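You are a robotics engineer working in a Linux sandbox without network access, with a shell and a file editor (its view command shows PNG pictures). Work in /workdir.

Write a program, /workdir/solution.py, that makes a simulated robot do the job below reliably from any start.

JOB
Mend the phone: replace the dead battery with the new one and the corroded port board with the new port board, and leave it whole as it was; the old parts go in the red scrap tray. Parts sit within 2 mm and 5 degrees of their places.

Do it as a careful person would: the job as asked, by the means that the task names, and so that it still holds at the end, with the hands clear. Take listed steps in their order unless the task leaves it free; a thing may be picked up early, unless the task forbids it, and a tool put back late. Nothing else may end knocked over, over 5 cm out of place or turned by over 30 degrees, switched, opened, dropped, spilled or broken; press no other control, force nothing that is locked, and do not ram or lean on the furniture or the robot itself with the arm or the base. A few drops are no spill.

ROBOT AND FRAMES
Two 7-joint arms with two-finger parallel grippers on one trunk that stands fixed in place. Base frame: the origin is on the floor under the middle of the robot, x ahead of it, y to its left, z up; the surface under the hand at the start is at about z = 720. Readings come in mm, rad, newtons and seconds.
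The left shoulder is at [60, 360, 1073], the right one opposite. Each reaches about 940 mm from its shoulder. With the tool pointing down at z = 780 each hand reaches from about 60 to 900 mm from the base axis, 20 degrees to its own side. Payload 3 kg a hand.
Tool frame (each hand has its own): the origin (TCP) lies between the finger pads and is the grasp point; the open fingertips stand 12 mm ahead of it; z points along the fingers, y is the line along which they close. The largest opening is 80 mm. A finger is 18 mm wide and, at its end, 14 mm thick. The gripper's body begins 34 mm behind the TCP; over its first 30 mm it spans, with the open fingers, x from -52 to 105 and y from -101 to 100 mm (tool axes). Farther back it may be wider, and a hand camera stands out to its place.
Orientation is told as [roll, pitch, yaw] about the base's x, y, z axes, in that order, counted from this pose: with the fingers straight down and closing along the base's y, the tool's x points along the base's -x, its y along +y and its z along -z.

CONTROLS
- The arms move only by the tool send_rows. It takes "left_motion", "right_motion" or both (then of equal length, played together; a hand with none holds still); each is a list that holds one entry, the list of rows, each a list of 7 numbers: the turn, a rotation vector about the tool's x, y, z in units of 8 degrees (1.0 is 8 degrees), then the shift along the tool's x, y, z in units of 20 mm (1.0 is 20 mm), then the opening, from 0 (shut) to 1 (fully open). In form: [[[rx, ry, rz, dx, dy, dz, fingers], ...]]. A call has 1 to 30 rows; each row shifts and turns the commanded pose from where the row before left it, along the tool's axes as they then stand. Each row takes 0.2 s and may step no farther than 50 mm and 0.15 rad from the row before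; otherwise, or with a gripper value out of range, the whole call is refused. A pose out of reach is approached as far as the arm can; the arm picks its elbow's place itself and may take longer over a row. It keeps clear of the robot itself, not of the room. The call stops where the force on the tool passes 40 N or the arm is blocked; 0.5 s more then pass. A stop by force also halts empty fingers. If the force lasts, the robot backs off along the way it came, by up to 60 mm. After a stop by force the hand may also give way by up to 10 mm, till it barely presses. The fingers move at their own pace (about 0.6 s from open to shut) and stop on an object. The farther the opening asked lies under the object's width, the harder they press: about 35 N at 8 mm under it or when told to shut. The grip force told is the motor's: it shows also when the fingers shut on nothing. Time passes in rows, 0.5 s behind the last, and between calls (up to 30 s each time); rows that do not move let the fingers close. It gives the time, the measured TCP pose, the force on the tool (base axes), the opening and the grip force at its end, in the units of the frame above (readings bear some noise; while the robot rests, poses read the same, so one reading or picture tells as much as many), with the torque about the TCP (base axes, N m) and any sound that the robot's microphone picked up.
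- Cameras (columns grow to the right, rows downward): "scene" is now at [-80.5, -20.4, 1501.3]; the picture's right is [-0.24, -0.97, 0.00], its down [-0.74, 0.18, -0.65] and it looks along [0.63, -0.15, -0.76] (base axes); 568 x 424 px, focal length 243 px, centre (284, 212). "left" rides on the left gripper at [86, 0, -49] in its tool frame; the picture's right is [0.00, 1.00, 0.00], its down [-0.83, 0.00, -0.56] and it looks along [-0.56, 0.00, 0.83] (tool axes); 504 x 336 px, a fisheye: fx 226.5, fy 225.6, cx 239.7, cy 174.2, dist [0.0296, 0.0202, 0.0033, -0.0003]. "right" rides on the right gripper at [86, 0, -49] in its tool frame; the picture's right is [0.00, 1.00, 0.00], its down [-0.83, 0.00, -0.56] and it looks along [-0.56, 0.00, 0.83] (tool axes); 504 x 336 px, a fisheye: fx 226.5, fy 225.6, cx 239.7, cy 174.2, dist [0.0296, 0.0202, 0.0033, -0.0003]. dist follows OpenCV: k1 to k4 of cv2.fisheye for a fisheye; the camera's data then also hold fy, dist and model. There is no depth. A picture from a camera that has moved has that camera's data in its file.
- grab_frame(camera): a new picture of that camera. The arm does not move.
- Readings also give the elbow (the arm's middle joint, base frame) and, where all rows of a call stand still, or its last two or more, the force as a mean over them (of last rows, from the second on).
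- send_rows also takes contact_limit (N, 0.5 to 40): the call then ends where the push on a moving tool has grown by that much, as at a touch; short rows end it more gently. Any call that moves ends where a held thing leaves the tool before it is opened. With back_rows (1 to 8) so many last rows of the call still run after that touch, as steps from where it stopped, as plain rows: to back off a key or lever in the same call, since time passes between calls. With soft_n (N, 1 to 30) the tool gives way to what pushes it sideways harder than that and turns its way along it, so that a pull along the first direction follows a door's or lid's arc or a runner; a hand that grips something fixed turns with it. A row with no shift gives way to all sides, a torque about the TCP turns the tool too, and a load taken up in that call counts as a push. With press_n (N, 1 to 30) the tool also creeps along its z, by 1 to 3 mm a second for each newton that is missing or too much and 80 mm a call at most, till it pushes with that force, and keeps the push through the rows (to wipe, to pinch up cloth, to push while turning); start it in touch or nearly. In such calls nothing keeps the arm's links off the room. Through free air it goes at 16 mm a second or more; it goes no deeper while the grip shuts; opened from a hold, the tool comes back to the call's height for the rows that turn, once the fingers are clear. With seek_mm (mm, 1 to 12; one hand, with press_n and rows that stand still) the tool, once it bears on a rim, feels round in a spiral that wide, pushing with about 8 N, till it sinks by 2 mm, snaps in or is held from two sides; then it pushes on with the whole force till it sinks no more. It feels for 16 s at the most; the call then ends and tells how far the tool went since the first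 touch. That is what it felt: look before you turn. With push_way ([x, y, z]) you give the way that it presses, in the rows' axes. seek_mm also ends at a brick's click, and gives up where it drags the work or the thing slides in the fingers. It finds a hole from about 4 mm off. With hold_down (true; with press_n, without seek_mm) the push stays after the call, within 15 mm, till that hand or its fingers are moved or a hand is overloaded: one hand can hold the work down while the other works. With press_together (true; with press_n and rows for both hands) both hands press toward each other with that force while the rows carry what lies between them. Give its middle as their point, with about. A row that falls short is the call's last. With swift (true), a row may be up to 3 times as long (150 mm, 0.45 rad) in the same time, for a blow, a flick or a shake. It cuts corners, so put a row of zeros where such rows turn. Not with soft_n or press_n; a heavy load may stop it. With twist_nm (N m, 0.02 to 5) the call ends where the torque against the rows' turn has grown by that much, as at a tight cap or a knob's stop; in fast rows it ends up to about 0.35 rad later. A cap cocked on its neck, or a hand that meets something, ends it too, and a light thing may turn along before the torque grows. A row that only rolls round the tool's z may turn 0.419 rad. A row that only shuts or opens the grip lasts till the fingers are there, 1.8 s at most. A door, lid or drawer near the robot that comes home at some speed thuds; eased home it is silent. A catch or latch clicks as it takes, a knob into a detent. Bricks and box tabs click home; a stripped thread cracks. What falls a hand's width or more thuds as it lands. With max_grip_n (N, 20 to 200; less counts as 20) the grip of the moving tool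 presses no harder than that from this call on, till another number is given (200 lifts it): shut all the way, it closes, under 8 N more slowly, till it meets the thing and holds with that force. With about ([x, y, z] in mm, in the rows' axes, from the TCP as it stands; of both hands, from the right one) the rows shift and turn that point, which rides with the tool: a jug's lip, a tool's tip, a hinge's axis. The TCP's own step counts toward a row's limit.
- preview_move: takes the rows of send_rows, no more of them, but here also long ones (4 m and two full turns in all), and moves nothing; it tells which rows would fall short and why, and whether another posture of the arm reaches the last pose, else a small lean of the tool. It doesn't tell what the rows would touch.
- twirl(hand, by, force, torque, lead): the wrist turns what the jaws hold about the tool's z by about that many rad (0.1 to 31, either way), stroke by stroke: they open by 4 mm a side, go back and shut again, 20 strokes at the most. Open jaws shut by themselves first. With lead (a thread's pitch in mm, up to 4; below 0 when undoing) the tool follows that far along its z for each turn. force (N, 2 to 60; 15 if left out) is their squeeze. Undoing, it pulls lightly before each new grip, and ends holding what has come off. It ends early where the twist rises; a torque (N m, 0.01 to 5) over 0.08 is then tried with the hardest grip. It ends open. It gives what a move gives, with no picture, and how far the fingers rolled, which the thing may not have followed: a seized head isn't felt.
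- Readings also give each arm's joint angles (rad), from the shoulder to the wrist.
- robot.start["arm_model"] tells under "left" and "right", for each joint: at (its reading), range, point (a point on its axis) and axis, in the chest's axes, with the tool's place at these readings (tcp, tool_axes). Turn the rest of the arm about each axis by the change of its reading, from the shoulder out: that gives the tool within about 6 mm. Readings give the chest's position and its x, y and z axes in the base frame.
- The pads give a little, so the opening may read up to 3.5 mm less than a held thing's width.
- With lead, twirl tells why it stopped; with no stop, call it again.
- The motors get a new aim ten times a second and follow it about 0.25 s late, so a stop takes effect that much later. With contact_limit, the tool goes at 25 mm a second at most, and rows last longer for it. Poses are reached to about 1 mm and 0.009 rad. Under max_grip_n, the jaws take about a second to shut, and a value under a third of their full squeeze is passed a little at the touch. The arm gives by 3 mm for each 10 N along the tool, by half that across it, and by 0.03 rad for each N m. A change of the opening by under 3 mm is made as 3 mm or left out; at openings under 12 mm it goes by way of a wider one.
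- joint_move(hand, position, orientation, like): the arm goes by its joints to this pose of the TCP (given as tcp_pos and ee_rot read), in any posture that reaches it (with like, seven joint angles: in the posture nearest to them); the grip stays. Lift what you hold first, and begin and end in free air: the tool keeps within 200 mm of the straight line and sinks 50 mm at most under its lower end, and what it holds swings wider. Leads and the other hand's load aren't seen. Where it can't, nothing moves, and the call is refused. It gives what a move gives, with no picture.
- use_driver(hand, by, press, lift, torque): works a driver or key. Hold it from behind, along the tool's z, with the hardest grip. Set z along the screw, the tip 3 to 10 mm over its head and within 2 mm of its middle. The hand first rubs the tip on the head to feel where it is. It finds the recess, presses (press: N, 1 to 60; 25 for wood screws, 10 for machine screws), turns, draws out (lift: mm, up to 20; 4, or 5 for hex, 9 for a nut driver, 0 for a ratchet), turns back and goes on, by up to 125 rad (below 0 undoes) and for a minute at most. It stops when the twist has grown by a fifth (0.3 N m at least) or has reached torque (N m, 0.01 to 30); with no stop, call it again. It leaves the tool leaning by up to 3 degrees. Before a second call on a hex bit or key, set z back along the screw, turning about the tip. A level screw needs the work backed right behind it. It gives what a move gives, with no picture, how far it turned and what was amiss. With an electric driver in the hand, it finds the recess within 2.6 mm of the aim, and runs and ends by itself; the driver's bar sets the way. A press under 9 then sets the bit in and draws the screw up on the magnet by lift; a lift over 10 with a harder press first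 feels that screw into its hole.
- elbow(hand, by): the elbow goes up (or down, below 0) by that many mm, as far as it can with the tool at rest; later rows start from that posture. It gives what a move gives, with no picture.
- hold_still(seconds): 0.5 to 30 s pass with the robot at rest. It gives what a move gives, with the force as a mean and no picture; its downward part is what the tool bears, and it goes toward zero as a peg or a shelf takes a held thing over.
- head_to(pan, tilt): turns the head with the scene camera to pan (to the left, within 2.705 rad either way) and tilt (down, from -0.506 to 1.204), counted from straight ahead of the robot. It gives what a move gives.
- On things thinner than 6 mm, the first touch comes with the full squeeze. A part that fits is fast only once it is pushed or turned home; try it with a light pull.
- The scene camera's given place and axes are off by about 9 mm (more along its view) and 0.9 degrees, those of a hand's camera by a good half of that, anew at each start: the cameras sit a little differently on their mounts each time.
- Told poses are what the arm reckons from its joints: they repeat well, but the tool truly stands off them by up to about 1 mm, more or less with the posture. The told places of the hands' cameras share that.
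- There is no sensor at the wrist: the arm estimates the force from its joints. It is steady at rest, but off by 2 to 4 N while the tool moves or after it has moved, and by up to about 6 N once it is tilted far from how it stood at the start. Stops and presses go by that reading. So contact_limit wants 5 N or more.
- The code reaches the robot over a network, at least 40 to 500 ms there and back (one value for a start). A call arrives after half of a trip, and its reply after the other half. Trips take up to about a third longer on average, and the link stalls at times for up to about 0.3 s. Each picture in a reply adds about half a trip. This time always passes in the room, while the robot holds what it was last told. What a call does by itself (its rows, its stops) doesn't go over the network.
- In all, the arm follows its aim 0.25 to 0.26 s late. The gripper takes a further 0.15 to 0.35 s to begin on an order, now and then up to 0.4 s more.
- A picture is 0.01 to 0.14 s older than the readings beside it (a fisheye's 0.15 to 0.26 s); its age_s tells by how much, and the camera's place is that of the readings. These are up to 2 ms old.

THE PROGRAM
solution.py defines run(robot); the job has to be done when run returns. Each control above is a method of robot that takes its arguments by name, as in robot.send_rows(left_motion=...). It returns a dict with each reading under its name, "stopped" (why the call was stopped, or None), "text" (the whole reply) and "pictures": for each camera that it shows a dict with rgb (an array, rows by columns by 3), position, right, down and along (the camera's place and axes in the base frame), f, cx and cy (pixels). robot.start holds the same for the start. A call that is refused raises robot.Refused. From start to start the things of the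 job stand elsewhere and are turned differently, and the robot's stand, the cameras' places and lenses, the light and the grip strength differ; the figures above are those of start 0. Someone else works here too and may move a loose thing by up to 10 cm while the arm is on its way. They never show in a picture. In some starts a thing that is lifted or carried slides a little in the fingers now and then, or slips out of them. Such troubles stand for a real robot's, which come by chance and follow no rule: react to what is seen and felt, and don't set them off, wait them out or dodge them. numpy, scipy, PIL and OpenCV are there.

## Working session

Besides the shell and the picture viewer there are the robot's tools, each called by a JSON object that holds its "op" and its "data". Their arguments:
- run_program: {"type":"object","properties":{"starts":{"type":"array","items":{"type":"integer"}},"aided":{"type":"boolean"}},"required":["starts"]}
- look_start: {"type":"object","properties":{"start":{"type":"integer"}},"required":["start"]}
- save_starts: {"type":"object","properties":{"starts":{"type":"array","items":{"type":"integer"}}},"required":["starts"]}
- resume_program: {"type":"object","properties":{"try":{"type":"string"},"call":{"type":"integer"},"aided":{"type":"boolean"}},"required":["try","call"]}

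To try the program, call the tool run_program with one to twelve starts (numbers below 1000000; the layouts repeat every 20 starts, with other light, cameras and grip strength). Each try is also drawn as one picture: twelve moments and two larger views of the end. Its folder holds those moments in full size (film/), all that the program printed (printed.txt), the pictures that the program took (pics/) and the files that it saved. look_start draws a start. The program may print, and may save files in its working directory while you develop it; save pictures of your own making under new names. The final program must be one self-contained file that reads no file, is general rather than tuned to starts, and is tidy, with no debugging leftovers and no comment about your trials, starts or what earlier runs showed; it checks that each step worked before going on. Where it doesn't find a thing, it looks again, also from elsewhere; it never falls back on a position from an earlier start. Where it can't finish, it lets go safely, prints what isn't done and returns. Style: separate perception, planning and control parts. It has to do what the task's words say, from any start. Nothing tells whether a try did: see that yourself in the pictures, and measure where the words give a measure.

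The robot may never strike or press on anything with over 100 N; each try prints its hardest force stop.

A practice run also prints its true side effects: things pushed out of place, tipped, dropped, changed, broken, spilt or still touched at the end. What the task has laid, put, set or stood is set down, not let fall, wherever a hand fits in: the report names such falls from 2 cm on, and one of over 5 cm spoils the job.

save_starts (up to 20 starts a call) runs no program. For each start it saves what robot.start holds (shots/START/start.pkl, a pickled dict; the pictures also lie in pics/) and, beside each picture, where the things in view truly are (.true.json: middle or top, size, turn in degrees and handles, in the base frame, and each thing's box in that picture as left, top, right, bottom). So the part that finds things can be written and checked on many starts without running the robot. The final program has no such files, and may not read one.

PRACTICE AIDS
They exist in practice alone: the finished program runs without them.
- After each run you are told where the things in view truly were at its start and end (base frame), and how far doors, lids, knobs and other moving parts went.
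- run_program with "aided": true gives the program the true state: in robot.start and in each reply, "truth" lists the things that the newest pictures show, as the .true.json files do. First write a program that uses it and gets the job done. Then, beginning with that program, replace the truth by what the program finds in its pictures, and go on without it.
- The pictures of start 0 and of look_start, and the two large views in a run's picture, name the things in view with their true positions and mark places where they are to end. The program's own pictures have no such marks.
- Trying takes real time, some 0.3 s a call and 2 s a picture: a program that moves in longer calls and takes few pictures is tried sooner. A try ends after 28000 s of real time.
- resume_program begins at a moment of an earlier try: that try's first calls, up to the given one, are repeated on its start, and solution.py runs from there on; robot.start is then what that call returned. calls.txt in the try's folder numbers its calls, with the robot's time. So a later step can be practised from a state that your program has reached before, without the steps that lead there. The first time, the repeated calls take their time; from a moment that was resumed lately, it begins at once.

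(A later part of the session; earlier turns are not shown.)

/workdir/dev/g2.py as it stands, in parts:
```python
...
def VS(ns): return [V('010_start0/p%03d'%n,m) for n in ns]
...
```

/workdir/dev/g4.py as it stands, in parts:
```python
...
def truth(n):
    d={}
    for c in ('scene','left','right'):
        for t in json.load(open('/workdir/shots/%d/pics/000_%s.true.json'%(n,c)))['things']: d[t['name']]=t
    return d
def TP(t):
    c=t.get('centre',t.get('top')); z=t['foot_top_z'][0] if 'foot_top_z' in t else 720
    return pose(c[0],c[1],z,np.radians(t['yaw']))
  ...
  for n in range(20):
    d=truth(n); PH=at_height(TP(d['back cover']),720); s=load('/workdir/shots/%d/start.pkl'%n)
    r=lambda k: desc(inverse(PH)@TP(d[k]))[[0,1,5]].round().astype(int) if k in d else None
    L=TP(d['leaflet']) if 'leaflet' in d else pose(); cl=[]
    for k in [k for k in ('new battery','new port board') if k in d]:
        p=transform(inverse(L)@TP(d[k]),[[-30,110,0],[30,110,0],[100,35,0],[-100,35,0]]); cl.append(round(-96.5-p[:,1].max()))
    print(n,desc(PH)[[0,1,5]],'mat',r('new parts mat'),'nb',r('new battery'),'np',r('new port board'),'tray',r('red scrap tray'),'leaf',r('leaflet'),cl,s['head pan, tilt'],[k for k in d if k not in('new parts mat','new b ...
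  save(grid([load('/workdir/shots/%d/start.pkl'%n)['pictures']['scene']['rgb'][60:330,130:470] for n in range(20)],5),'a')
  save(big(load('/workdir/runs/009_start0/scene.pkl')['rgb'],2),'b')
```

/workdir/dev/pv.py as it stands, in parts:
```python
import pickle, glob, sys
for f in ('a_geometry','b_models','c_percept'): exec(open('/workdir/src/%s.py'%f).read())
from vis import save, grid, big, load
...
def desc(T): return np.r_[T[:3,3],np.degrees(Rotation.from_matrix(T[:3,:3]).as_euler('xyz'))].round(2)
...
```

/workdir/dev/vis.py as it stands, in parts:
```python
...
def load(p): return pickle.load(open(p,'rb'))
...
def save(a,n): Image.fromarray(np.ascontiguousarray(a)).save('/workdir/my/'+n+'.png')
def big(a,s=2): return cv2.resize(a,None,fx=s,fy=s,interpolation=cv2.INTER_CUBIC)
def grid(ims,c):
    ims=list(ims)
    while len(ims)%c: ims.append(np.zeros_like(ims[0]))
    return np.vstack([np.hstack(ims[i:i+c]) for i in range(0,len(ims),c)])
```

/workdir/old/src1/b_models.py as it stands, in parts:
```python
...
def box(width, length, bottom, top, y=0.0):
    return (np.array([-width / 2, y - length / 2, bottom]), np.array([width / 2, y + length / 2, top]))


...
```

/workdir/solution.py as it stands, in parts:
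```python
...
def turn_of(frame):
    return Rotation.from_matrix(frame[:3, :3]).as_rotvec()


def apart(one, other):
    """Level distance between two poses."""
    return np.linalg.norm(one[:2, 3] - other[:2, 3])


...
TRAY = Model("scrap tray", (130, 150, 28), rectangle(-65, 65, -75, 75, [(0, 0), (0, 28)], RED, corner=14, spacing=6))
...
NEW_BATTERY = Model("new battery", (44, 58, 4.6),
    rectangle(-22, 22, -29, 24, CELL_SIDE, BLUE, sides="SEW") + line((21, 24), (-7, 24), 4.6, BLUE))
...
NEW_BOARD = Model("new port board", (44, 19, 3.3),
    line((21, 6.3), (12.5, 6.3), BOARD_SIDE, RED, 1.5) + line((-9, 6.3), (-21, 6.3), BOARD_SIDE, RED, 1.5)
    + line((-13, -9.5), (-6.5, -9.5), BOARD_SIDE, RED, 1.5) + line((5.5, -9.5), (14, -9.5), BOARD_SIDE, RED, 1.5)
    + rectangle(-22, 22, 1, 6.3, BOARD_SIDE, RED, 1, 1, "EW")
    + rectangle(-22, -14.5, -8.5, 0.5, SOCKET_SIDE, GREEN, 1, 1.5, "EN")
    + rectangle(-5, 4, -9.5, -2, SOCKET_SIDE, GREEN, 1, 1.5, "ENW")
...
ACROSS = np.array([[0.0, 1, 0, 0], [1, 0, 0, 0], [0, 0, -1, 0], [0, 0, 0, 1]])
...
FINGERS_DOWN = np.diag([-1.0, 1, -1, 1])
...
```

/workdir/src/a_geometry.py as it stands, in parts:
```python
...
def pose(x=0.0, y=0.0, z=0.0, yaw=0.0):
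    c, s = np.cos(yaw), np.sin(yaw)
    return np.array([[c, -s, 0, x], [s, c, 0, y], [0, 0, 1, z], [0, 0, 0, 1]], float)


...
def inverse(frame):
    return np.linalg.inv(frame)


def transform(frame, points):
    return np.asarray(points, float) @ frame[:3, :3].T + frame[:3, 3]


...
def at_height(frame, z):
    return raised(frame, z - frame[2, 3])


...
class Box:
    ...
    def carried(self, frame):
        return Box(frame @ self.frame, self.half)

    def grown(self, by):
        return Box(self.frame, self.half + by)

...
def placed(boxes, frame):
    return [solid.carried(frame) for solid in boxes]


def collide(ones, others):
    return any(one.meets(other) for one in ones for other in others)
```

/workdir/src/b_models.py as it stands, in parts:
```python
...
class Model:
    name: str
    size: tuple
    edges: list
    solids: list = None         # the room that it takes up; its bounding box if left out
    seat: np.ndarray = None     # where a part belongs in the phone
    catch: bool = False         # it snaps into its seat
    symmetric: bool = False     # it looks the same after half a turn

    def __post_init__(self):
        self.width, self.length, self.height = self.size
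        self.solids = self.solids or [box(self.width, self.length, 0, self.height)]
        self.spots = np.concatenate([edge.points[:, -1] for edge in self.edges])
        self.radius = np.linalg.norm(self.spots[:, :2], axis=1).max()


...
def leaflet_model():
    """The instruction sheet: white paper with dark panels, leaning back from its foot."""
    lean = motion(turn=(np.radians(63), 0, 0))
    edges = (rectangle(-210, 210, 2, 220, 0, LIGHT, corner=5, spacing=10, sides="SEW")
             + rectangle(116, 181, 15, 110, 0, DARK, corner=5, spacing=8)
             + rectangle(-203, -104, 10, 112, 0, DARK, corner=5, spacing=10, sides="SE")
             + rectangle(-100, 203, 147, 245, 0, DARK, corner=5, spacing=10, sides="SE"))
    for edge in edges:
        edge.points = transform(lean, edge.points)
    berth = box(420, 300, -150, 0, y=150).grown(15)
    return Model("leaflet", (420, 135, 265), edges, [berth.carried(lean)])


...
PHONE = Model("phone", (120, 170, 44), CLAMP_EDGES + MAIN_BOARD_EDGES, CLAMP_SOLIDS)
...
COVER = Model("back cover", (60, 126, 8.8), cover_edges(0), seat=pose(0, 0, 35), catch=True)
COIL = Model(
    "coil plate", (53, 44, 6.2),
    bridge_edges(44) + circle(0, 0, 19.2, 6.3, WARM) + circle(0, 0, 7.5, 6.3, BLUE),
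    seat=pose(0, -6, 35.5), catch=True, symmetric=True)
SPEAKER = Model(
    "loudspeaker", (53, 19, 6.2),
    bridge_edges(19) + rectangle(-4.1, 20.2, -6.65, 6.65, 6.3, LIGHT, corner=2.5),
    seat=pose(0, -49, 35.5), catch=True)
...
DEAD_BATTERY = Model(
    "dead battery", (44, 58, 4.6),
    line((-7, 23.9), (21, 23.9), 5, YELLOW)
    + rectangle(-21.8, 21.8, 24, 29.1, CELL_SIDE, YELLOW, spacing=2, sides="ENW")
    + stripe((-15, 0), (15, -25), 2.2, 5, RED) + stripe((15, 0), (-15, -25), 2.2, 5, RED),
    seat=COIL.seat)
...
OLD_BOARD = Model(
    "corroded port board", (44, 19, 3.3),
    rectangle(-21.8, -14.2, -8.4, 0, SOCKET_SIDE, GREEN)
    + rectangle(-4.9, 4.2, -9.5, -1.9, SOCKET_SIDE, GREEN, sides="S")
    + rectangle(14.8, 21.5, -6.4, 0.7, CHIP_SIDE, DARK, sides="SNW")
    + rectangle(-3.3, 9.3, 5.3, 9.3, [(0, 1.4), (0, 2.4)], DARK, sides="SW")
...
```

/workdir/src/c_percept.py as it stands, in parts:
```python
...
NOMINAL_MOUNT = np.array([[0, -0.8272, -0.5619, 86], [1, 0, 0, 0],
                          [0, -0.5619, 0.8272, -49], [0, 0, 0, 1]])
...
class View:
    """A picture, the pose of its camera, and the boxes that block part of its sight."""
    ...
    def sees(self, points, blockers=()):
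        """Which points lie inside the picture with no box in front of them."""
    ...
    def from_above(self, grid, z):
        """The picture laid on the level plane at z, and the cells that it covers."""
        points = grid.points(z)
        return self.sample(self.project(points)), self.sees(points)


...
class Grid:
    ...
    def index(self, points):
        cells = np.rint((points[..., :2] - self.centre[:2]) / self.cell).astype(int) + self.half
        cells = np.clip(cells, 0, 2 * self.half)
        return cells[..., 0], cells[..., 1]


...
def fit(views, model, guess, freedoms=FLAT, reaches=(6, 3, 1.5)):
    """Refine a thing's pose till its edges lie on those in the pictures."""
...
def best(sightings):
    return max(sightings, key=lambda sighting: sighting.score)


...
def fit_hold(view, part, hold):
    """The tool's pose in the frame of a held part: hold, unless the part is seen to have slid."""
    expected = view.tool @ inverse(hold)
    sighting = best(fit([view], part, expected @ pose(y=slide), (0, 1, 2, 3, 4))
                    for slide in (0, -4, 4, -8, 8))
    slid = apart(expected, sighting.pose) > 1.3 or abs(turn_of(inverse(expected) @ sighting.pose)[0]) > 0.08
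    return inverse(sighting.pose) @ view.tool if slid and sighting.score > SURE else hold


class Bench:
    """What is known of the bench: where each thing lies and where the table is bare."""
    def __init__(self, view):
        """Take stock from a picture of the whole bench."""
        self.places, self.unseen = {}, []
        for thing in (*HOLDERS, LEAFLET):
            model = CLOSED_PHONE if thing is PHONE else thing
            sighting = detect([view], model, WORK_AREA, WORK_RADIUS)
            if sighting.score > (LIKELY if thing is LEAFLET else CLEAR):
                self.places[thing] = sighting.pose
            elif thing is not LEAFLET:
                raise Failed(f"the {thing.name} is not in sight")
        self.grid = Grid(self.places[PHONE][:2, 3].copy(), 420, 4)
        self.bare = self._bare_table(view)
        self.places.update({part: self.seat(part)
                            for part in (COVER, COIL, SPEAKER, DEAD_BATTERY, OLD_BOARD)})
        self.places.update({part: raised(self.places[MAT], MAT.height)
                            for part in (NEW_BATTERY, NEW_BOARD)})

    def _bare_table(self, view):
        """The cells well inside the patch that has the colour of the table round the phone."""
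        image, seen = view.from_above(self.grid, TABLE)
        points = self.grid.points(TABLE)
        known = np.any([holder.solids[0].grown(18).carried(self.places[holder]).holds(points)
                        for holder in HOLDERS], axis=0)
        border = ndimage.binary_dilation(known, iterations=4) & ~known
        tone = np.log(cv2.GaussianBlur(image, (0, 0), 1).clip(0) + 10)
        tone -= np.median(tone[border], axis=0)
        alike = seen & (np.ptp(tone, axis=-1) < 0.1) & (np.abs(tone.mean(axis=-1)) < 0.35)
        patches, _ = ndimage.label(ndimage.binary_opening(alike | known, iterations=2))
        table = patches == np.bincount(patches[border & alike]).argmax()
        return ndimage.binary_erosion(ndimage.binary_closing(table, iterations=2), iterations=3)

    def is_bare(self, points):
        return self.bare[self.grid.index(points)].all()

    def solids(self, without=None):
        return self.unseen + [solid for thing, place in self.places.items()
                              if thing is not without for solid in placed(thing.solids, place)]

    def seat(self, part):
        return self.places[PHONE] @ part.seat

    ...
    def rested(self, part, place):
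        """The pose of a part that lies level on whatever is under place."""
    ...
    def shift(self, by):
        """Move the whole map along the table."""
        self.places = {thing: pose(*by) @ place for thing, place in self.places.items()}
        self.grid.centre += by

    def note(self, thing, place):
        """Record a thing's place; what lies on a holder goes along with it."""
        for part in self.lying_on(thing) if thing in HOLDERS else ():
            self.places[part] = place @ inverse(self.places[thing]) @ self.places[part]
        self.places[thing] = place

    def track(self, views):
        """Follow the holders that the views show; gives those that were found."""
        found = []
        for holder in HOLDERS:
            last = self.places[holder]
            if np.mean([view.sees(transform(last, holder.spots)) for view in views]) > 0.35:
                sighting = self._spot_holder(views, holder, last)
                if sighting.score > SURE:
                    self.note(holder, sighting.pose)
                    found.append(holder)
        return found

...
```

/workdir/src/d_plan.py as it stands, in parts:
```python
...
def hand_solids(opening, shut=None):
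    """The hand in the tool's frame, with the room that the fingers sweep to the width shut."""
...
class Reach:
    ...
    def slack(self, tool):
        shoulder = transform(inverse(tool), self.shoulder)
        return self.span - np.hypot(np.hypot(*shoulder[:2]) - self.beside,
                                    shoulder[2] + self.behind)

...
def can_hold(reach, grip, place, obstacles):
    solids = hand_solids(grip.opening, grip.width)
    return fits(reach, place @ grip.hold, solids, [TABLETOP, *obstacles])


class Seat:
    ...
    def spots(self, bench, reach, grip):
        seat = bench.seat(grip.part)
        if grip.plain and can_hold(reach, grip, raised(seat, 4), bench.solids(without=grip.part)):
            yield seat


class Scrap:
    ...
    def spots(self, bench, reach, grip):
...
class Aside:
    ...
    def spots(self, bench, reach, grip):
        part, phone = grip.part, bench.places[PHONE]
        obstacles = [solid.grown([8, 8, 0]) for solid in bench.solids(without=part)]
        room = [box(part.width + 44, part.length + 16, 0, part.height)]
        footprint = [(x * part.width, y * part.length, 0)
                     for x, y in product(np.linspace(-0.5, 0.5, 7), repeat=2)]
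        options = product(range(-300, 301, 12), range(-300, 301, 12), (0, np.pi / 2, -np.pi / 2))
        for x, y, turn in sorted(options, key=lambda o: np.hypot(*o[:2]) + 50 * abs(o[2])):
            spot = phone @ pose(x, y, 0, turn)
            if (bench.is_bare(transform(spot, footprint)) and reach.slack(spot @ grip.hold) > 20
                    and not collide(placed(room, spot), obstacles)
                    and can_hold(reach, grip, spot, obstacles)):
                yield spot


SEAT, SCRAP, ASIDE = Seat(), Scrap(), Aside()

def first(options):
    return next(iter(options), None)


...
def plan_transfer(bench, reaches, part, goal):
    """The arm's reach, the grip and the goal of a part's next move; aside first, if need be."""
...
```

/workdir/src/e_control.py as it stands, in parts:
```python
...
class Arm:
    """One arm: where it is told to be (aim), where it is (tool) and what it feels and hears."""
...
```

```bash
cd /workdir/dev && sed -i "s/for f in ('a_geometry','b_models','c_percept')/for f in ('a_geometry','b_models','c_percept','d_plan','e_control','f_job')/" pv.py && cat > h2.py <<'EOF'
from g4 import *
import time
ims=[]
def outline(im,grid,b,col,s=2):
    q=transform(b.frame,np.array([[-1,-1,1],[1,-1,1],[1,1,1],[-1,1,1]])*b.half); i,j=grid.index(q)
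    cv2.polylines(im,[np.c_[j,i].astype(np.int32)*s],True,col,1)
for n in range(20):
    d=truth(n); st=load('/workdir/shots/%d/start.pkl'%n); v=View(st['pictures']['scene']); t=time.time()
    try: b=Bench(v)
    except Failed as e: print(n,e); continue
    im,_=v.from_above(b.grid,TABLE); im=np.clip(im,0,255); im[b.bare]=im[b.bare]*[.7,1,.7]; im=big(im.astype(np.uint8),2)
    PH=at_height(TP(d['back cover']),720); b.shift((PH-b.places[PHONE])[:2,3]); b.note(PHONE,PH)
    o='%d %.0fs'%(n,time.time()-t); t=time.time()
    if 'leaflet' in d and LEAFLET in b.places: o+=' leaf %s'%desc(inverse(at_height(TP(d['leaflet']),720)@pose(y=-96.5))@b.places[LEAFLET])[[0,1,5]].round()
    b.places[TRAY]=TP(d['red scrap tray']); b.places[NEW_BATTERY]=TP(d['new battery']); b.places[NEW_BOARD]=TP(d['new port board'])
    class R: start=st
    arms=[Arm(R,'right'),Arm(R,'left')]; rs=[a.reach for a in arms]
    if n==7: rs=rs[::-1]
    for w,p,g in STEPS:
        try: r,grip,stage=plan_transfer(b,rs,p,g)
        except Failed as e: o+=' FAIL '+str(e); continue
        if r is rs[1]: rs=rs[::-1]
        sp=first(stage.spots(b,r,grip)); b.note(p,b.rested(p,sp)); h=desc(grip.hold@inverse(ACROSS))
        o+=' |%s%s %s %s'%('R' if r is arms[0].reach else 'L','' if stage is g else '!',h[[1,2,3,5]].round().astype(int) if abs(h[[1,3,5]]).max()>1 or h[2]>2 else '', desc(inverse(PH)@sp)[[0,1,4,5]].round().astype(int) if stage is not SEAT else '')
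        outline(im,b.grid,p.solids[0].carried(sp),(255,0,255))
    if LEAFLET in b.places: outline(im,b.grid,LEAFLET.solids[0].carried(b.places[LEAFLET]),(0,0,255))
    print(o,'%.0fs'%(time.time()-t)); ims.append(im[::-1,::-1])
save(grid(ims,4),'a')
EOF
python3 h2.py
```

```text
0 6s |R  [132 -72   0   0] |R  [-120    0    0    0] |R  [   0 -120    0    0] |R  [-195  153    0    0] |R  [-153  111    0   90] |R   |R   |R   |R   |R   1s
1 6s |R  [-132  -36    0    0] |R  [120 -12   0   0] |R  [   0 -120    0    0] |R  [-195   97    0    0] |R  [-195  153    0    0] |R   |R   |R   |R   |R   0s
2 4s |R  [-132  -36    0    0] |R  [   0 -132    0    0] |R  [  0 120   0   0] |R  [-195   97    0    0] |R  [-195  153    0    0] |R   |R   |R   |R   |R   1s
3 6s |R  [-132  -36    0    0] |R  [120 -36   0   0] |R  [   0 -120    0    0] |R  [-195   97    0    0] |R  [-195  153    0    0] |R   |R   |R   |R   |R   1s
4 5s |R  [132   0   0   0] |R  [-120    0    0    0] |R  [   0 -120    0    0] |R  [-195   97    0    0] |R  [-195  153    0    0] |R   |R   |R   |R   |R   1s
5 5s |R  [132 -24   0   0] |R  [  0 132   0   0] |R  [   0 -120    0    0] |R  [-181  139    2   90] |R  [-195   97   16   -1] |R   |R   |R   |R   |R   1s
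6 6s |R  [-132  -36    0    0] |R  [   0 -132    0    0] |R  [  0 120   0   0] |R  [-195   97    0    0] |R  [-195  153    0    0] |R   |R   |R   |R   |R   1s
7 the scrap tray is not in sight
8 6s |R  [132 -60   0   0] |R  [-120    0    0    0] |R  [   0 -120    0    0] |R  [-195  153    0    0] |R  [-153  111    0   90] |R   |R   |R   |R   |R   1s
9 5s |R  [-132  -36    0    0] |R  [120 -36   0   0] |R  [   0 -120    0    0] |R  [-195   97    0    0] |R  [-195  153    0    0] |R   |R   |R   |R   |R   1s
10 the scrap tray is not in sight
11 5s |R  [-132  -36    0    0] |R  [   0 -132    0    0] |R  [  0 120   0   0] |R  [-195   97    0    0] |R  [-195  153    0    0] |R   |R   |R   |R   |R   0s
12 5s |R  [-132  -36    0    0] |R  [120 -24   0   0] |R  [   0 -120    0    0] |R  [-195   97    0    0] |R  [-195  153    0    0] |R   |R   |R   |R   |R   0s
13 4s |R  [-132  -36    0    0] |R  [120 -48   0   0] |R  [   0 -120    0    0] |R  [-195   97    0    0] |R  [-195  153    0    0] |R   |R   |R   |R   |R   1s
14 6s |R  [-36 156   0  90] |R  [-120    0    0    0] |R  [   0 -120    0    0] |R  [-195  153    0    0] |R  [-153  111    0   90] |R   |R   |R   |R   |R   1s
15 the scrap tray is not in sight
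16 6s |R  [-132  -36    0    0] |R  [120   0   0   0] |R  [   0 -120    0    0] |R  [-195   97    0    0] |R  [-195  153    0    0] |R   |R   |R   |R   |R   1s
17 5s |R  [-132  -36    0    0] |R  [   0 -132    0    0] |R  [  0 120   0   0] |R  [-195   97    0    0] |R  [-195  153    0    0] |R   |R   |R   |R   |R   0s
18 5s |R  [-132  -36    0    0] |R  [120   0   0   0] |R  [   0 -120    0    0] |R  [-195   97    0    0] |R  [-195  153    0    0] |R   |R   |R   |R   |R   0s
19 4s |R  [-132  -36    0    0] |R  [   0 -132    0    0] |R  [  0 120   0   0] |R  [-195   97    0    0] |R  [-195  153    0    0] |R   |R   |R   |R   |R   0s
```

View /workdir/my/a.png

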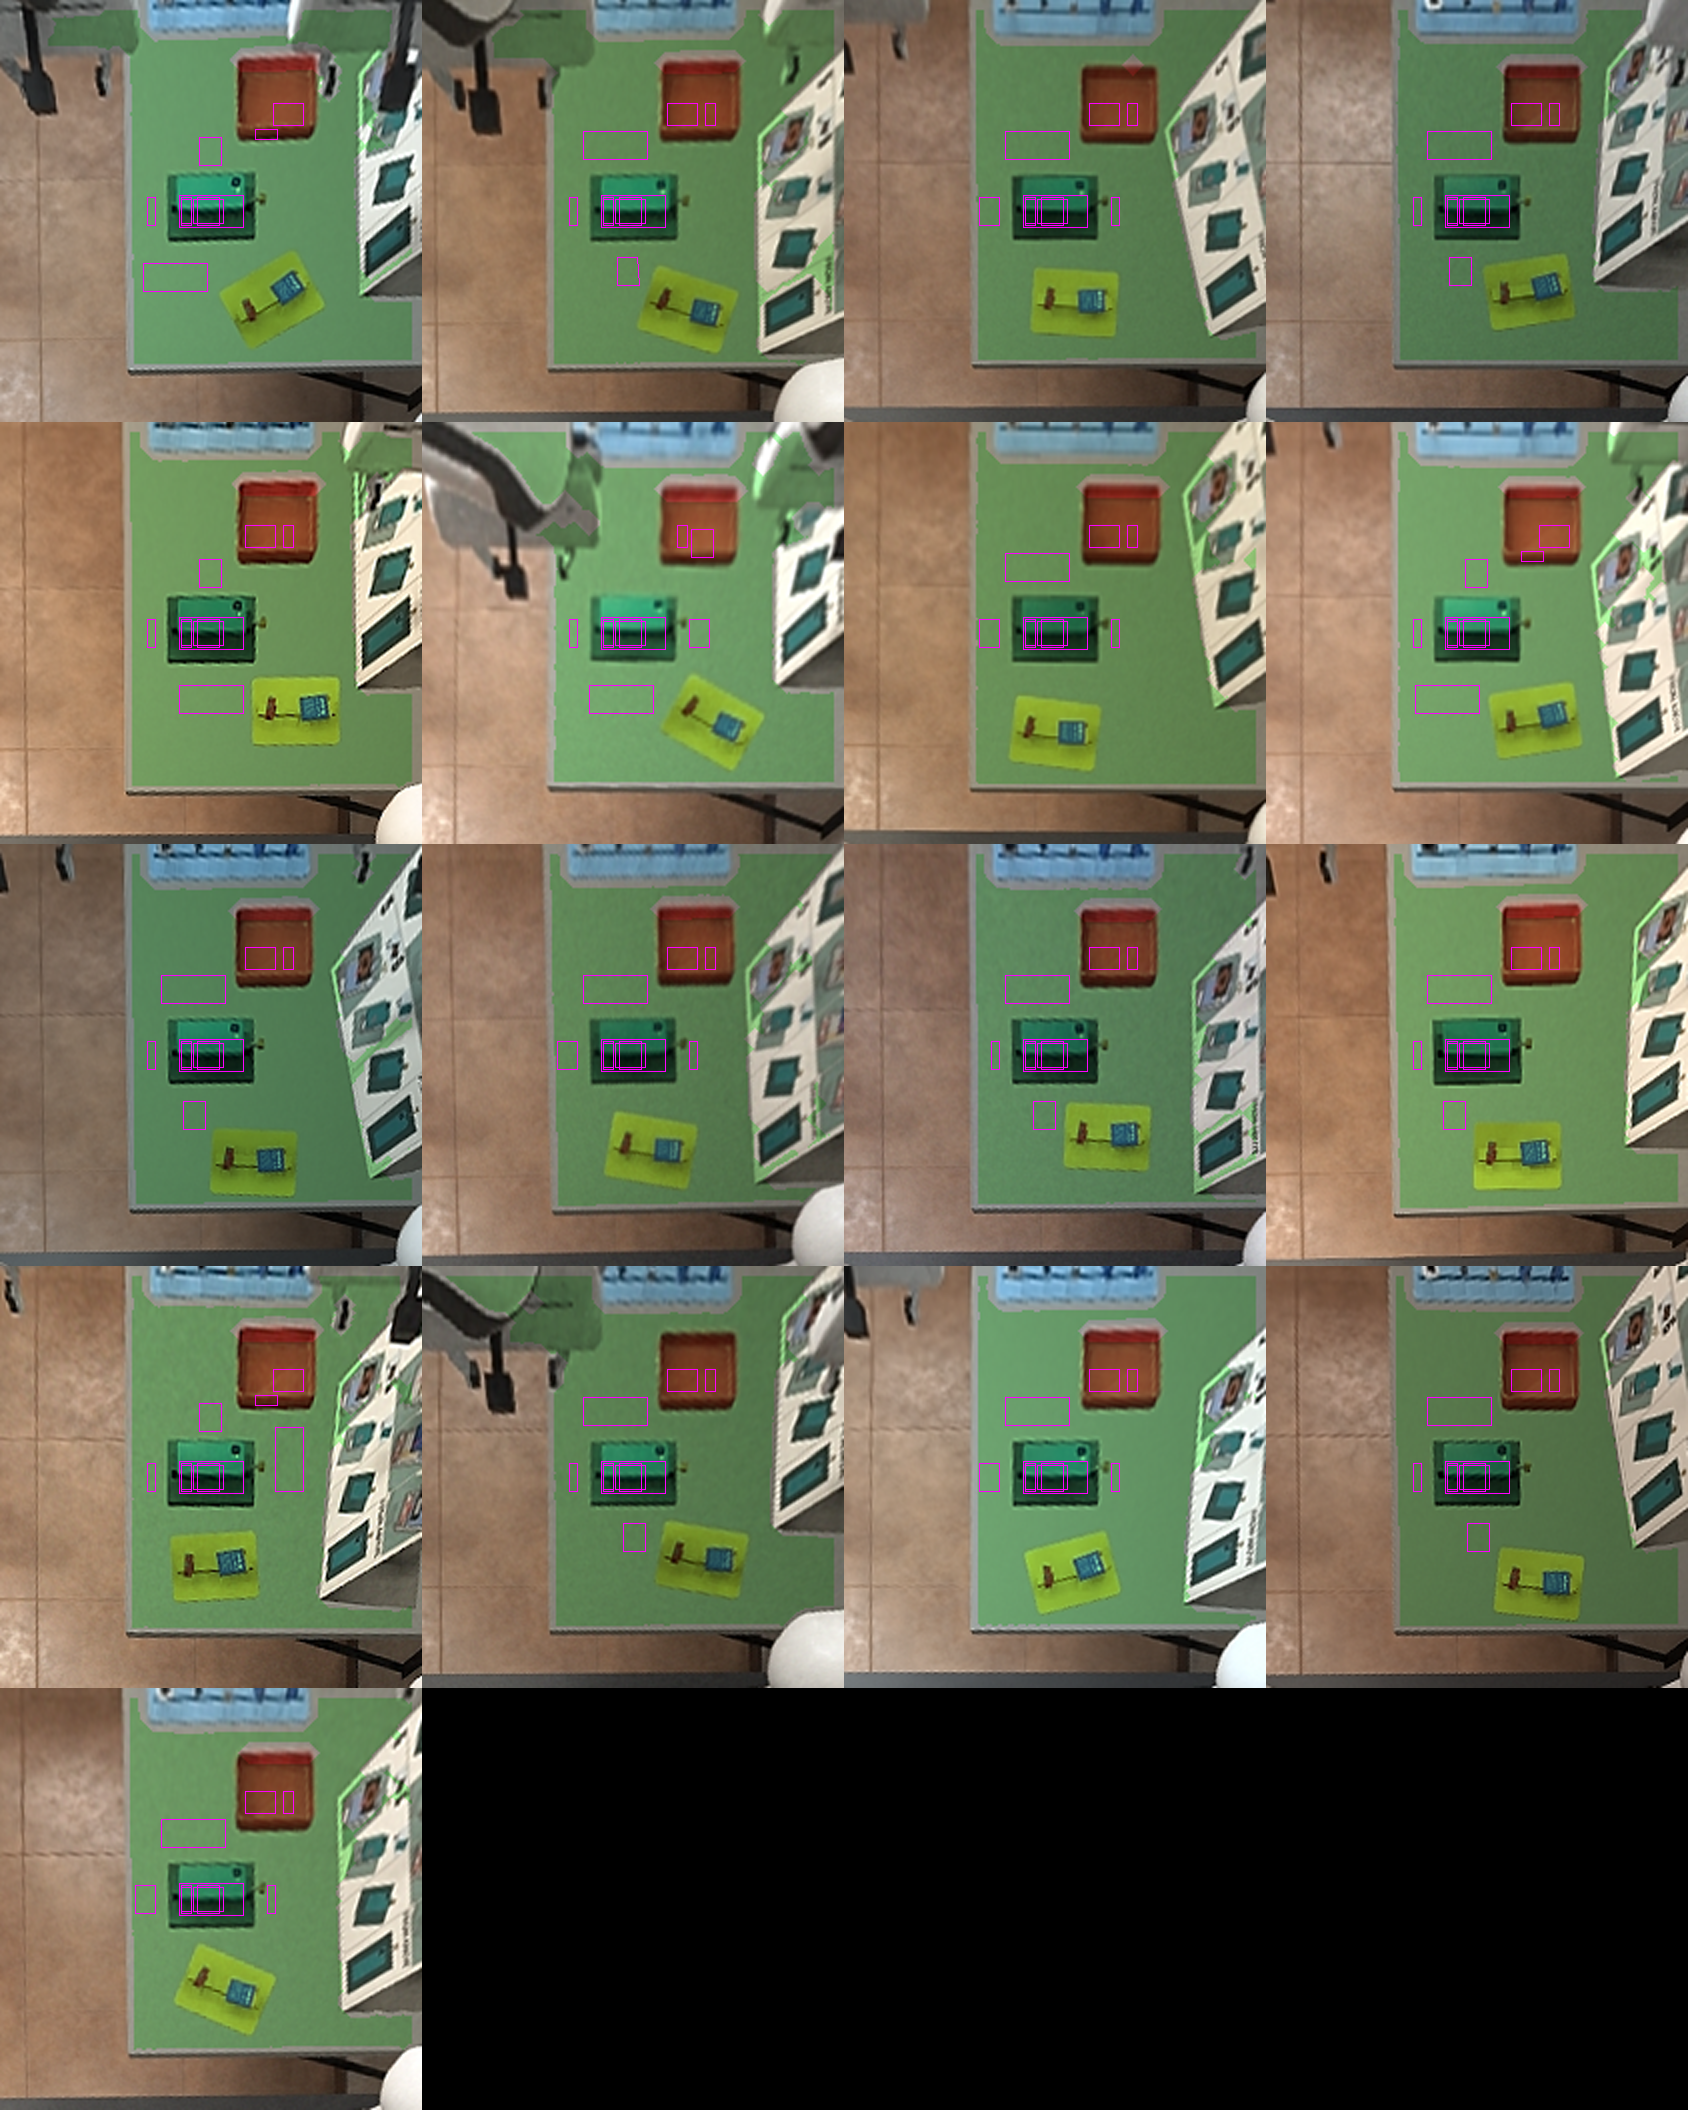

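```bash
cd /workdir && python3 - <<'EOF'
p='/workdir/src/b_models.py'; s=open(p).read()
s=s.replace('''    berth = box(420, 300, -150, 0, y=150).grown(15)
    return Model("leaflet", (420, 135, 265), edges, [berth.carried(lean)])''','''    sheet = box(420, 300, -150, 0, y=150).carried(lean)
    return Model("leaflet", (420, 135, 265), edges, [sheet], berth=15)''')
s=s.replace('''    seat: np.ndarray = None ''','''    berth: float = 0.0          # the hand keeps this much farther off
    seat: np.ndarray = None ''')
open(p,'w').write(s)
p='/workdir/src/c_percept.py'; s=open(p).read()
s=s.replace('''        return self.unseen + [solid for thing, place in self.places.items()
                              if thing is not without for solid in placed(thing.solids, place)]''','''        return self.unseen + [solid.grown(thing.berth) for thing, place in self.places.items()
                              if thing is not without for solid in placed(thing.solids, place)]''')
open(p,'w').write(s)
p='/workdir/src/d_plan.py'; s=open(p).read()
s=s.replace('''        footprint = [(x * part.width, y * part.length, 0)''','''        footprint = [(x * (part.width + 70), y * (part.length + 70), 0)''')
open(p,'w').write(s)
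EOF
cd dev && python3 h2.py && cat > h3.py <<'EOF'
from g2 import *
PH=pose(609.2,-17.5,720.0,np.radians(180.1))
for n,part,lift in ((284,NEW_BOARD,.5),(304,NEW_BATTERY,.8),(353,SPEAKER,1.8),(382,COIL,1.8),(419,COVER,1.8),(68,COVER,1.5),(121,COIL,1.8),(142,SPEAKER,1.8),(219,DEAD_BATTERY,1.6),(236,OLD_BOARD,1.6),(224,DEAD_BATTERY,1.6),(239,OLD_BOARD,1.6)):
    v=VS([n])[0]; hold=pose(z=lift)@ACROSS
    v.blockers=placed([s.grown(2.5) for s in hand_solids(v.P['open'])[2:]],v.tool)
    e=v.tool@inverse(hold); s=best(fit([v],part,e@pose(y=sl),(0,1,2,3,4)) for sl in (0,-4,4,-8,8))
    v.blockers+=placed(part.solids,e)
    H,T=(PHONE,PH) if n not in (224,239) else (TRAY,pose(805,-143,720,np.pi))
    f=fit([v],H,T@pose(1,1,0,.005))
    print(n,part.name[:10].ljust(10),desc(inverse(e)@s.pose),'%.2f'%s.score,'| vis %.2f'%v.sees(transform(T,H.spots)).mean(),desc(inverse(T)@f.pose)[[0,1,5]],'%.2f'%f.score)
EOF
python3 h3.py
```

```text
0 6s leaf [2. 9. 0.] |R  [  0 168   0   0] |R  [-120    0    0    0] |R  [120 -24   0   0] |R  [-195  153    0    0] |R  [-153  111    0   90] |R   |R   |R   |R   |R   1s
1 6s leaf [9. 7. 0.] |R  [-132  -36    0    0] |R  [120 -12   0   0] |R  [  0 120   0   0] |R  [-195   97    0    0] |R  [-195  153    0    0] |R   |R   |R   |R   |R   1s
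2 5s leaf [ 5. -1.  0.] |R  [-132  -36    0    0] |R  [  0 132   0   0] |R  [120 -72   0   0] |R  [-195   97    0    0] |R  [-237  111    0   90] |R   |R   |R   |R   |R   1s
3 5s leaf [ 6.  1. -1.] |R  [-132  -36    0    0] |R  [120 -36   0   0] |R  [  0 120   0   0] |R  [-195   97    0    0] |R  [-237  111    0   90] |R   |R [-14   1   0   0]  |R   |R   |R   1s
4 4s leaf [ 6.  8. -0.] |R  [132   0   0   0] |R  [-120    0    0    0] |R  [  0 120   0   0] |R  [-195   97    0    0] |R  [-195  153    0    0] |R   |R [-14   1   0   0]  |R   |R   |R   1s
5 6s leaf [ 6.  3. -0.] |R  [132 -24   0   0] |R  [  0 132   0   0] |R  [  0 180   0   0] |R  [-181  139    2   90] |R  [-195   97   16   -1] |R   |R   |R   |R   |R   2s
6 5s leaf [ 9.  4. -1.] |R  [-132  -36    0    0] |R  [  0 132   0   0] |R  [ 84 120   0   0] |R  [-195   97    0    0] |R  [-195  153    0    0] |R   |R   |R   |R   |R   1s
7 the scrap tray is not in sight
8 4s leaf [ 6.  2. -0.] |R  [144 -48   0  90] |R  [-120    0    0    0] |R  [  0 120   0   0] |R  [-195  153    0    0] |R  [-153  111    0   90] |R   |R   |R   |R   |R   1s
9 5s leaf [1. 1. 0.] |R  [-132  -36    0    0] |R  [120 -36   0   0] |R  [  0 120   0   0] |R  [-195   97    0    0] |R  [-237  111    0   90] |R   |R   |R   |R   |R   1s
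10 the scrap tray is not in sight
11 5s leaf [3. 1. 2.] |R  [-132  -36    0    0] |R [-11   2   0   0] [  0 132   0   0] |R  [120 -72   0   0] |R  [-195   97    0    0] |R  [-237  111    0   90] |R   |R   |R   |R [-11   2   0   0]  |R   2s
12 5s leaf [4. 1. 1.] |R  [-132  -36    0    0] |R  [120 -24   0   0] |R  [  0 120   0   0] |R  [-195   97    0    0] |R  [-195  153    0    0] |R   |R   |R   |R   |R   1s
13 6s leaf [-1.  9.  2.] |R  [-132  -36    0    0] |R  [120 -48   0   0] |R  [  0 120   0   0] |R  [-195   97    0    0] |R  [-195  153    0    0] |R   |R   |R   |R   |R   0s
14 6s leaf [11.  3. -0.] |R [-32   2   0   0] [-144  -24    0   90] |R  [  0 132   0   0] |R  [ 84 120   0   0] |R  [-195  153    0    0] |R  [-153  111    0   90] |R   |R   |R   |R   |R [-32   2   0   0]  2s
15 the scrap tray is not in sight
16 6s leaf [ 3. -1.  1.] |R  [-132  -36    0    0] |R  [120   0   0   0] |R  [  0 120   0   0] |R  [-195   97    0    0] |R  [-195  153    0    0] |R   |R   |R   |R   |R   1s
17 6s leaf [ 4. -0. -1.] |R  [-132  -36    0    0] |R  [  0 132   0   0] |R  [120 -96   0   0] |R  [-195   97    0    0] |R  [-195  153    0    0] |R   |R   |R   |R   |R   1s
18 6s leaf [ 6. -2.  1.] |R  [-132  -36    0    0] |R  [120   0   0   0] |R  [  0 120   0   0] |R  [-195   97    0    0] |R  [-237  111    0   90] |R   |R   |R   |R   |R   1s
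19 7s leaf [4. 1. 1.] |R  [-132  -36    0    0] |R  [  0 132   0   0] |R  [ 84 120   0   0] |R  [-195   97    0    0] |R  [-237  111    0   90] |R   |R   |R   |R   |R   1s
284 new port b [0.2  0.5  2.45 5.67 3.89 0.14] 0.65 | vis 0.66 [-0.21 -0.03 -0.07] 0.99
304 new batter [ 0.25 -1.42 -0.03  0.    1.01 -0.  ] 0.95 | vis 0.76 [ 0.18  0.54 -0.12] 0.98
353 loudspeake [ 0.16 -0.37  0.28 -0.24 -0.3   0.  ] 0.85 | vis 0.63 [-0.13 -0.11 -0.1 ] 0.99
382 coil plate [ 0.18  0.46  0.84 -0.05 -0.12 -0.  ] 0.88 | vis 0.80 [-0.14  0.18 -0.09] 0.98
419 back cover [ 0.02 -0.13  1.17  0.16  0.45  0.  ] 0.84 | vis 0.37 [-0.05  0.02 -0.05] 0.86
68 back cover [ 0.02  0.87  0.    0.25 -0.3  -0.  ] 0.82 | vis 0.39 [ 0.33 -0.17  0.02] 0.88
121 coil plate [ 0.18 -0.03  0.45 -0.03 -0.14 -0.  ] 0.90 | vis 0.74 [ 0.21 -0.31  0.23] 0.85
142 loudspeake [ 0.16  0.39  0.23 -1.74 -0.3   0.  ] 1.00 | vis 0.64 [-0.2  -0.03 -0.07] 0.99
219 dead batte [ 0.12 -1.43 -0.37 -0.45  0.35 -0.  ] 0.94 | vis 0.76 [-0.02 -0.1  -0.08] 0.99
236 corroded p [ 0.61  1.61  1.65  3.06 -0.29 -0.  ] 0.93 | vis 0.66 [ 0.04  0.04 -0.19] 0.99
224 dead batte [ 0.16  0.24  0.64 -0.19  0.21 -0.  ] 0.79 | vis 0.41 [ 0.3  -0.88  0.01] 1.00
239 corroded p [0.46 1.01 1.36 2.02 0.05 0.  ] 0.93 | vis 0.53 [ 0.78 -1.93  0.01] 1.00
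```

```bash
cd /workdir && python3 - <<'EOF'
p='/workdir/src/c_percept.py'; s=open(p).read()
s=s.replace("        self.bare = self._bare_table(view)\n","        self.margins = ndimage.distance_transform_edt(self._bare_table(view)) * self.grid.cell\n")
s=s.replace('"""The cells well inside the patch that has the colour of the table round the phone."""','"""The cells of the patch that has the colour of the table round the holders."""')
s=s.replace("        return ndimage.binary_erosion(ndimage.binary_closing(table, iterations=2), iterations=3)","        return ndimage.binary_closing(table, iterations=2)")
s=s.replace('''    def is_bare(self, points):
        return self.bare[self.grid.index(points)].all()''','''    def margin(self, points):
        """How far points keep from the table's edge and from unknown things on it."""
        return self.margins[self.grid.index(points)].min()''')
s=s.replace("for view in views]) > 0.35:","for view in views]) > 0.3:")
s=s.replace('''    slid = apart(expected, sighting.pose) > 1.3 or abs(turn_of(inverse(expected) @ sighting.pose)[0]) > 0.08
''','''    tipped = abs(turn_of(inverse(expected) @ sighting.pose)[0])
    slid = apart(expected, sighting.pose) > 2 or tipped * part.length > 3
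''')
open(p,'w').write(s)
p='/workdir/src/d_plan.py'; s=open(p).read()
a=s.index("        footprint = ["); b=s.index("SEAT, SCRAP, ASIDE =")
s=s[:a]+'''        footprint = np.array(list(product(*[np.linspace(-0.5, 0.5, 7)] * 2, [0]))) * part.size
        options = []
        for x, y, turn in product(*[range(-300, 301, 12)] * 2, (0, np.pi / 2, -np.pi / 2)):
            spot = phone @ pose(x, y, 0, turn)
            margin = bench.margin(transform(spot, footprint))
            if margin > 15:
                options.append((np.hypot(x, y) + 50 * abs(turn) + 4 * max(45 - margin, 0), spot))
        for _, spot in sorted(options, key=lambda option: option[0]):
            if (reach.slack(spot @ grip.hold) > 15 and not collide(placed(room, spot), obstacles)
                    and can_hold(reach, grip, spot, obstacles)):
                yield spot


'''+s[b:]
open(p,'w').write(s)
EOF
cat > dev/hooks.py <<'EOF'


# ---- development hooks
import pickle as _pk, time as _tm, traceback as _tb
np.set_printoptions(suppress=True, linewidth=200, precision=2)
def desc(T): return np.r_[T[:3,3],np.degrees(Rotation.from_matrix(T[:3,:3]@(FINGERS_DOWN[:3,:3] if T[2,2]<0 else np.eye(3))).as_euler('xyz'))].round(1)
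LOG=open('log.txt','w')
def log(*a): LOG.write(' '.join(map(str,a))+'\n'); LOG.flush()
class Spy:
    def __init__(s, r): s.r=r; s.start=r.start; s.Refused=r.Refused; s.n=0; s.truth={}
    def __getattr__(s, k):
        f=getattr(s.r,k)
        def call(**kw):
            d=f(**kw); s.n+=1
            if k=='grab_frame':
                log(s.n,'pic',kw['camera'])
                if kw['camera']=='scene': _pk.dump(d['pictures']['scene'],open('s%03d.pkl'%s.n,'wb'))
            elif k=='send_rows':
                h='left' if 'left_motion' in kw else 'right'
                log('%d t%.0f %s n%d %s %s o%.1f g%.0f F%s %s %s %s'%(s.n,d['t'],h[0],len(kw[h+'_motion'][0]),np.array(d[h+'_tcp_pos']),np.degrees(d[h+'_ee_rot']).round(1),d[h+'_opening'],d[h+'_gripper_force'],np.array(d[h+'_ft_force']),'CL' if 'contact_limit' in kw else '',d.get('heard',''),'touch' if 'as much as was asked' in (d['stopped'] or '') else ('STOP '+d['stopped'][:200] if d['stopped'] else '')))
            for t in d.get('truth') or []:
                v=np.array([*t.get('centre',t.get('top')),t['yaw'],t.get('tilt',0)]); o=s.truth.get(t['name'])
                if o is None or np.abs(v-o).max()>0.5:
                    s.truth[t['name']]=v
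                    if o is not None: log('   truth',t['name'],v)
            return d
        return call
def _wrap(owner,name,after):
    f=getattr(owner,name) if not isinstance(owner,dict) else owner[name]
    def g(*a,**k):
        t=_tm.process_time(); r=f(*a,**k); after(r,_tm.process_time()-t,*a,**k); return r
    if isinstance(owner,dict): owner[name]=g
    else: setattr(owner,name,g)
def _state():
    b=REP[0].bench
    return dict(places={k.name:v for k,v in b.places.items()},centre=b.grid.centre,side=REP[0].arm.side,arms={a.side:(a.mount,a.height_error,a.calibrated) for a in (REP[0].arm,REP[0].idle)})
def _look(v,t,arm):
    _pk.dump(dict(rgb=v.rgb.astype(np.uint8),f=v.focal[0],fy=v.focal[1],cx=v.centre[0],cy=v.centre[1],dist=v.distortion,model='fisheye',tool=v.tool,mount=arm.mount,open=arm.opening,blockers=[(b.frame,b.half) for b in v.blockers],hold=arm.grip and (arm.grip.part.name,arm.grip.hold),truth=dict(SPY[0].truth),state=_state()),open('p%03d.pkl'%SPY[0].n,'wb'))
def _spot(r,t,b,views,thing,guess):
    log('  SPOT',SPY[0].n,thing.name,'%.2f'%r.score,desc(r.pose),'vs guess',desc(inverse(guess)@r.pose)[[0,1,2,5]],('seat %s'%desc(inverse(b.seat(thing))@r.pose) if thing.seat is not None and apart(b.seat(thing),r.pose)<15 else ''),'%.1fs'%t)
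REP,SPY=[],[]
_wrap(Arm,'look',_look); _wrap(Bench,'spot',_spot)
_wrap(Repair,'__init__',lambda r,t,s,robot:REP.append(s))
_wrap(Bench,'_spot_holder',lambda r,t,b,v,h,g:log('    holder',h.name,'%.2f'%r.score,desc(inverse(g)@r.pose)[[0,1,5]],'%.1fs'%t))
_wrap(Bench,'__init__',lambda r,t,b,v:log('  BENCH',{k.name:desc(p)[[0,1,5]].tolist() for k,p in b.places.items() if k.seat is None}))
_wrap(Arm,'set_height',lambda r,t,a,h:log('  HEIGHT',a.side,round(a.height_error,2),desc(inverse(NOMINAL_MOUNT)@a.mount)))
_wrap(globals(),'fit_mount',lambda r,t,v,*a:log('  MOUNT',len(v),'%.2f'%r[1].score,desc(r[1].pose),'%.1fs'%t))
_wrap(globals(),'fit_hold',lambda r,t,v,p,h:log('  HOLD',p.name,'kept' if r is h else desc(h@inverse(r))))
_wrap(globals(),'plan_transfer',lambda r,t,b,rs,p,g:log('  PLAN',p.name,type(r[2]).__name__,desc(r[1].hold@inverse(ACROSS)),r[1].by_touch))
_print=print
def print(*a): _print(*a); log('##',*a)
_run=run
def run(robot):
    SPY.append(Spy(robot)); t=_tm.time()
    try: _run(SPY[0])
    except Exception: log(_tb.format_exc()); raise
    finally: log('real',round(_tm.time()-t),'cpu',round(_tm.process_time()))
EOF
cat > dev/build.sh <<'EOF'
#!/bin/bash
cd /workdir; cat src/[a-f]_*.py "$@" > solution.py; python3 -m py_compile solution.py && wc -l solution.py
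EOF
chmod +x dev/build.sh; dev/build.sh dev/hooks.py; cd dev; python3 h2.py | cut -c1-150
```

```text
1370 solution.py
Traceback (most recent call last):
  File "/workdir/dev/h2.py", line 11, in <module>
    im,_=v.from_above(b.grid,TABLE); im=np.clip(im,0,255); im[b.bare]=im[b.bare]*[.7,1,.7]; im=big(im.astype(np.uint8),2)
                                                                         ^^^^^^
AttributeError: 'Bench' object has no attribute 'bare'
```

{"op": "run_program", "data": {"starts": [0,7], "aided": true}}

```text
start 0: the program ran to its end; ended at 68 s after 23 calls; force stops 0; side effects: none; picture: runs/011_start0/film.png
truly, at the start (base frame, mm): new port board middle [411.0, -92.0, 732.0], turned -160.0 degrees; new battery middle [452.0, -167.0, 732.0], turned -145.0 degrees; back cover middle [610.0, -18.0, 759.0], turned -180.0 degrees; red scrap tray top [805.0, -143.0, 724.0], turned -180.0 degrees; new parts mat middle [435.0, -136.0, 725.0], turned -151.0 degrees; leaflet middle [648.0, -401.0, 853.0], turned -180.0 degrees; clamped phone middle [610.0, -27.0, 740.0], turned -180.0 degrees
truly, at the end (base frame, mm): new port board middle [411.0, -92.0, 732.0], turned -160.0 degrees; new battery middle [452.0, -167.0, 732.0], turned -145.0 degrees; back cover middle [610.0, -18.0, 759.0], turned 180.0 degrees; red scrap tray top [805.0, -143.0, 724.0], turned -180.0 degrees; leaflet middle [648.0, -401.0, 853.0], turned -180.0 degrees
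Stopped: the base of the phone's clamp was not felt.
Not done: take off the back cover; take out the coil plate; take out the loudspeaker; put the dead battery in the scrap tray; put the corroded port board in the scrap tray; fit the new port board; fit the new battery; refit the loudspeaker; refit the coil plate; refit the back cover.

start 7: the program ran to its end; ended at 1961 s after 688 calls; force stops 0; side effects: none; picture: runs/011_start7/film.png
truly, at the start (base frame, mm): new port board middle [698.0, -151.0, 732.0], turned -85.0 degrees; new battery middle [780.0, -130.0, 732.0], turned -70.0 degrees; back cover middle [718.0, 60.0, 759.0], turned -90.0 degrees; red scrap tray top [843.0, 255.0, 724.0], turned -90.0 degrees; camera bezel middle [633.0, 460.0, 731.0], turned -78.0 degrees; camera module middle [698.0, 459.0, 734.0], turned 105.0 degrees; new parts mat middle [746.0, -138.0, 725.0], turned -76.0 degrees; clamped phone middle [727.0, 60.0, 740.0], turned -90.0 degrees; dual sim holder middle [757.0, 458.0, 731.0], turned 87.0 degrees; red scrap tray middle [843.0, 255.0, 734.0], turned -90.0 degrees; camera bezel middle [638.0, 552.0, 731.0], turned -108.0 degrees; ribbed drying mat middle [758.0, 505.0, 725.0], turned -90.0 degrees; charge port board middle [818.0, 459.0, 732.0], turned 78.0 degrees; camera bezel middle [695.0, 551.0, 731.0], turned 77.0 degrees; dual sim holder middle [756.0, 552.0, 731.0], turned -92.0 degrees; charge port board middle [883.0, 458.0, 732.0], turned -107.0 degrees
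truly, at the end (base frame, mm): new port board middle [698.0, -151.0, 732.0], turned -85.0 degrees; new battery middle [780.0, -130.0, 732.0], turned -70.0 degrees; loudspeaker middle [669.0, 60.0, 759.0], turned -90.0 degrees; coil plate middle [712.0, 59.0, 759.0], turned -91.0 degrees; back cover middle [669.0, 202.0, 724.0], turned -99.0 degrees; dead battery middle [712.0, 60.0, 758.0], turned -90.0 degrees; corroded port board middle [669.0, 60.0, 757.0], turned -90.0 degrees; red scrap tray top [843.0, 255.0, 724.0], turned -90.0 degrees
Searching for the scrap tray.
Trying again with the back cover: the fingers came down on something.
Trying again with the back cover: the fingers came down on something.
Trying again with the back cover: the fingers came down on something.
Searching for the back cover.
Done: take off the back cover.
Searching for the coil plate.
Trying again with the coil plate: the fingers came down on something.
Searching for the coil plate.
Trying again with the coil plate: the fingers came down on something.
Searching for the coil plate.
Trying again with the coil plate: the fingers closed to 0 mm.
Searching for the coil plate.
Trying again with the coil plate: the fingers came down on something.
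Searching for the coil plate.
Trying again with the coil plate: the fingers came down on something.
Searching for the coil plate.
Trying again with the coil plate: the fingers closed to 0 mm.
Searching for the coil plate.
Stopped: the coil plate is nowhere to be seen.
Not done: take out the coil plate; take out the loudspeaker; put the dead battery in the scrap tray; put the corroded port board in the scrap tray; fit the new port board; fit the new battery; refit the loudspeaker; refit the coil plate; refit the back cover.
```

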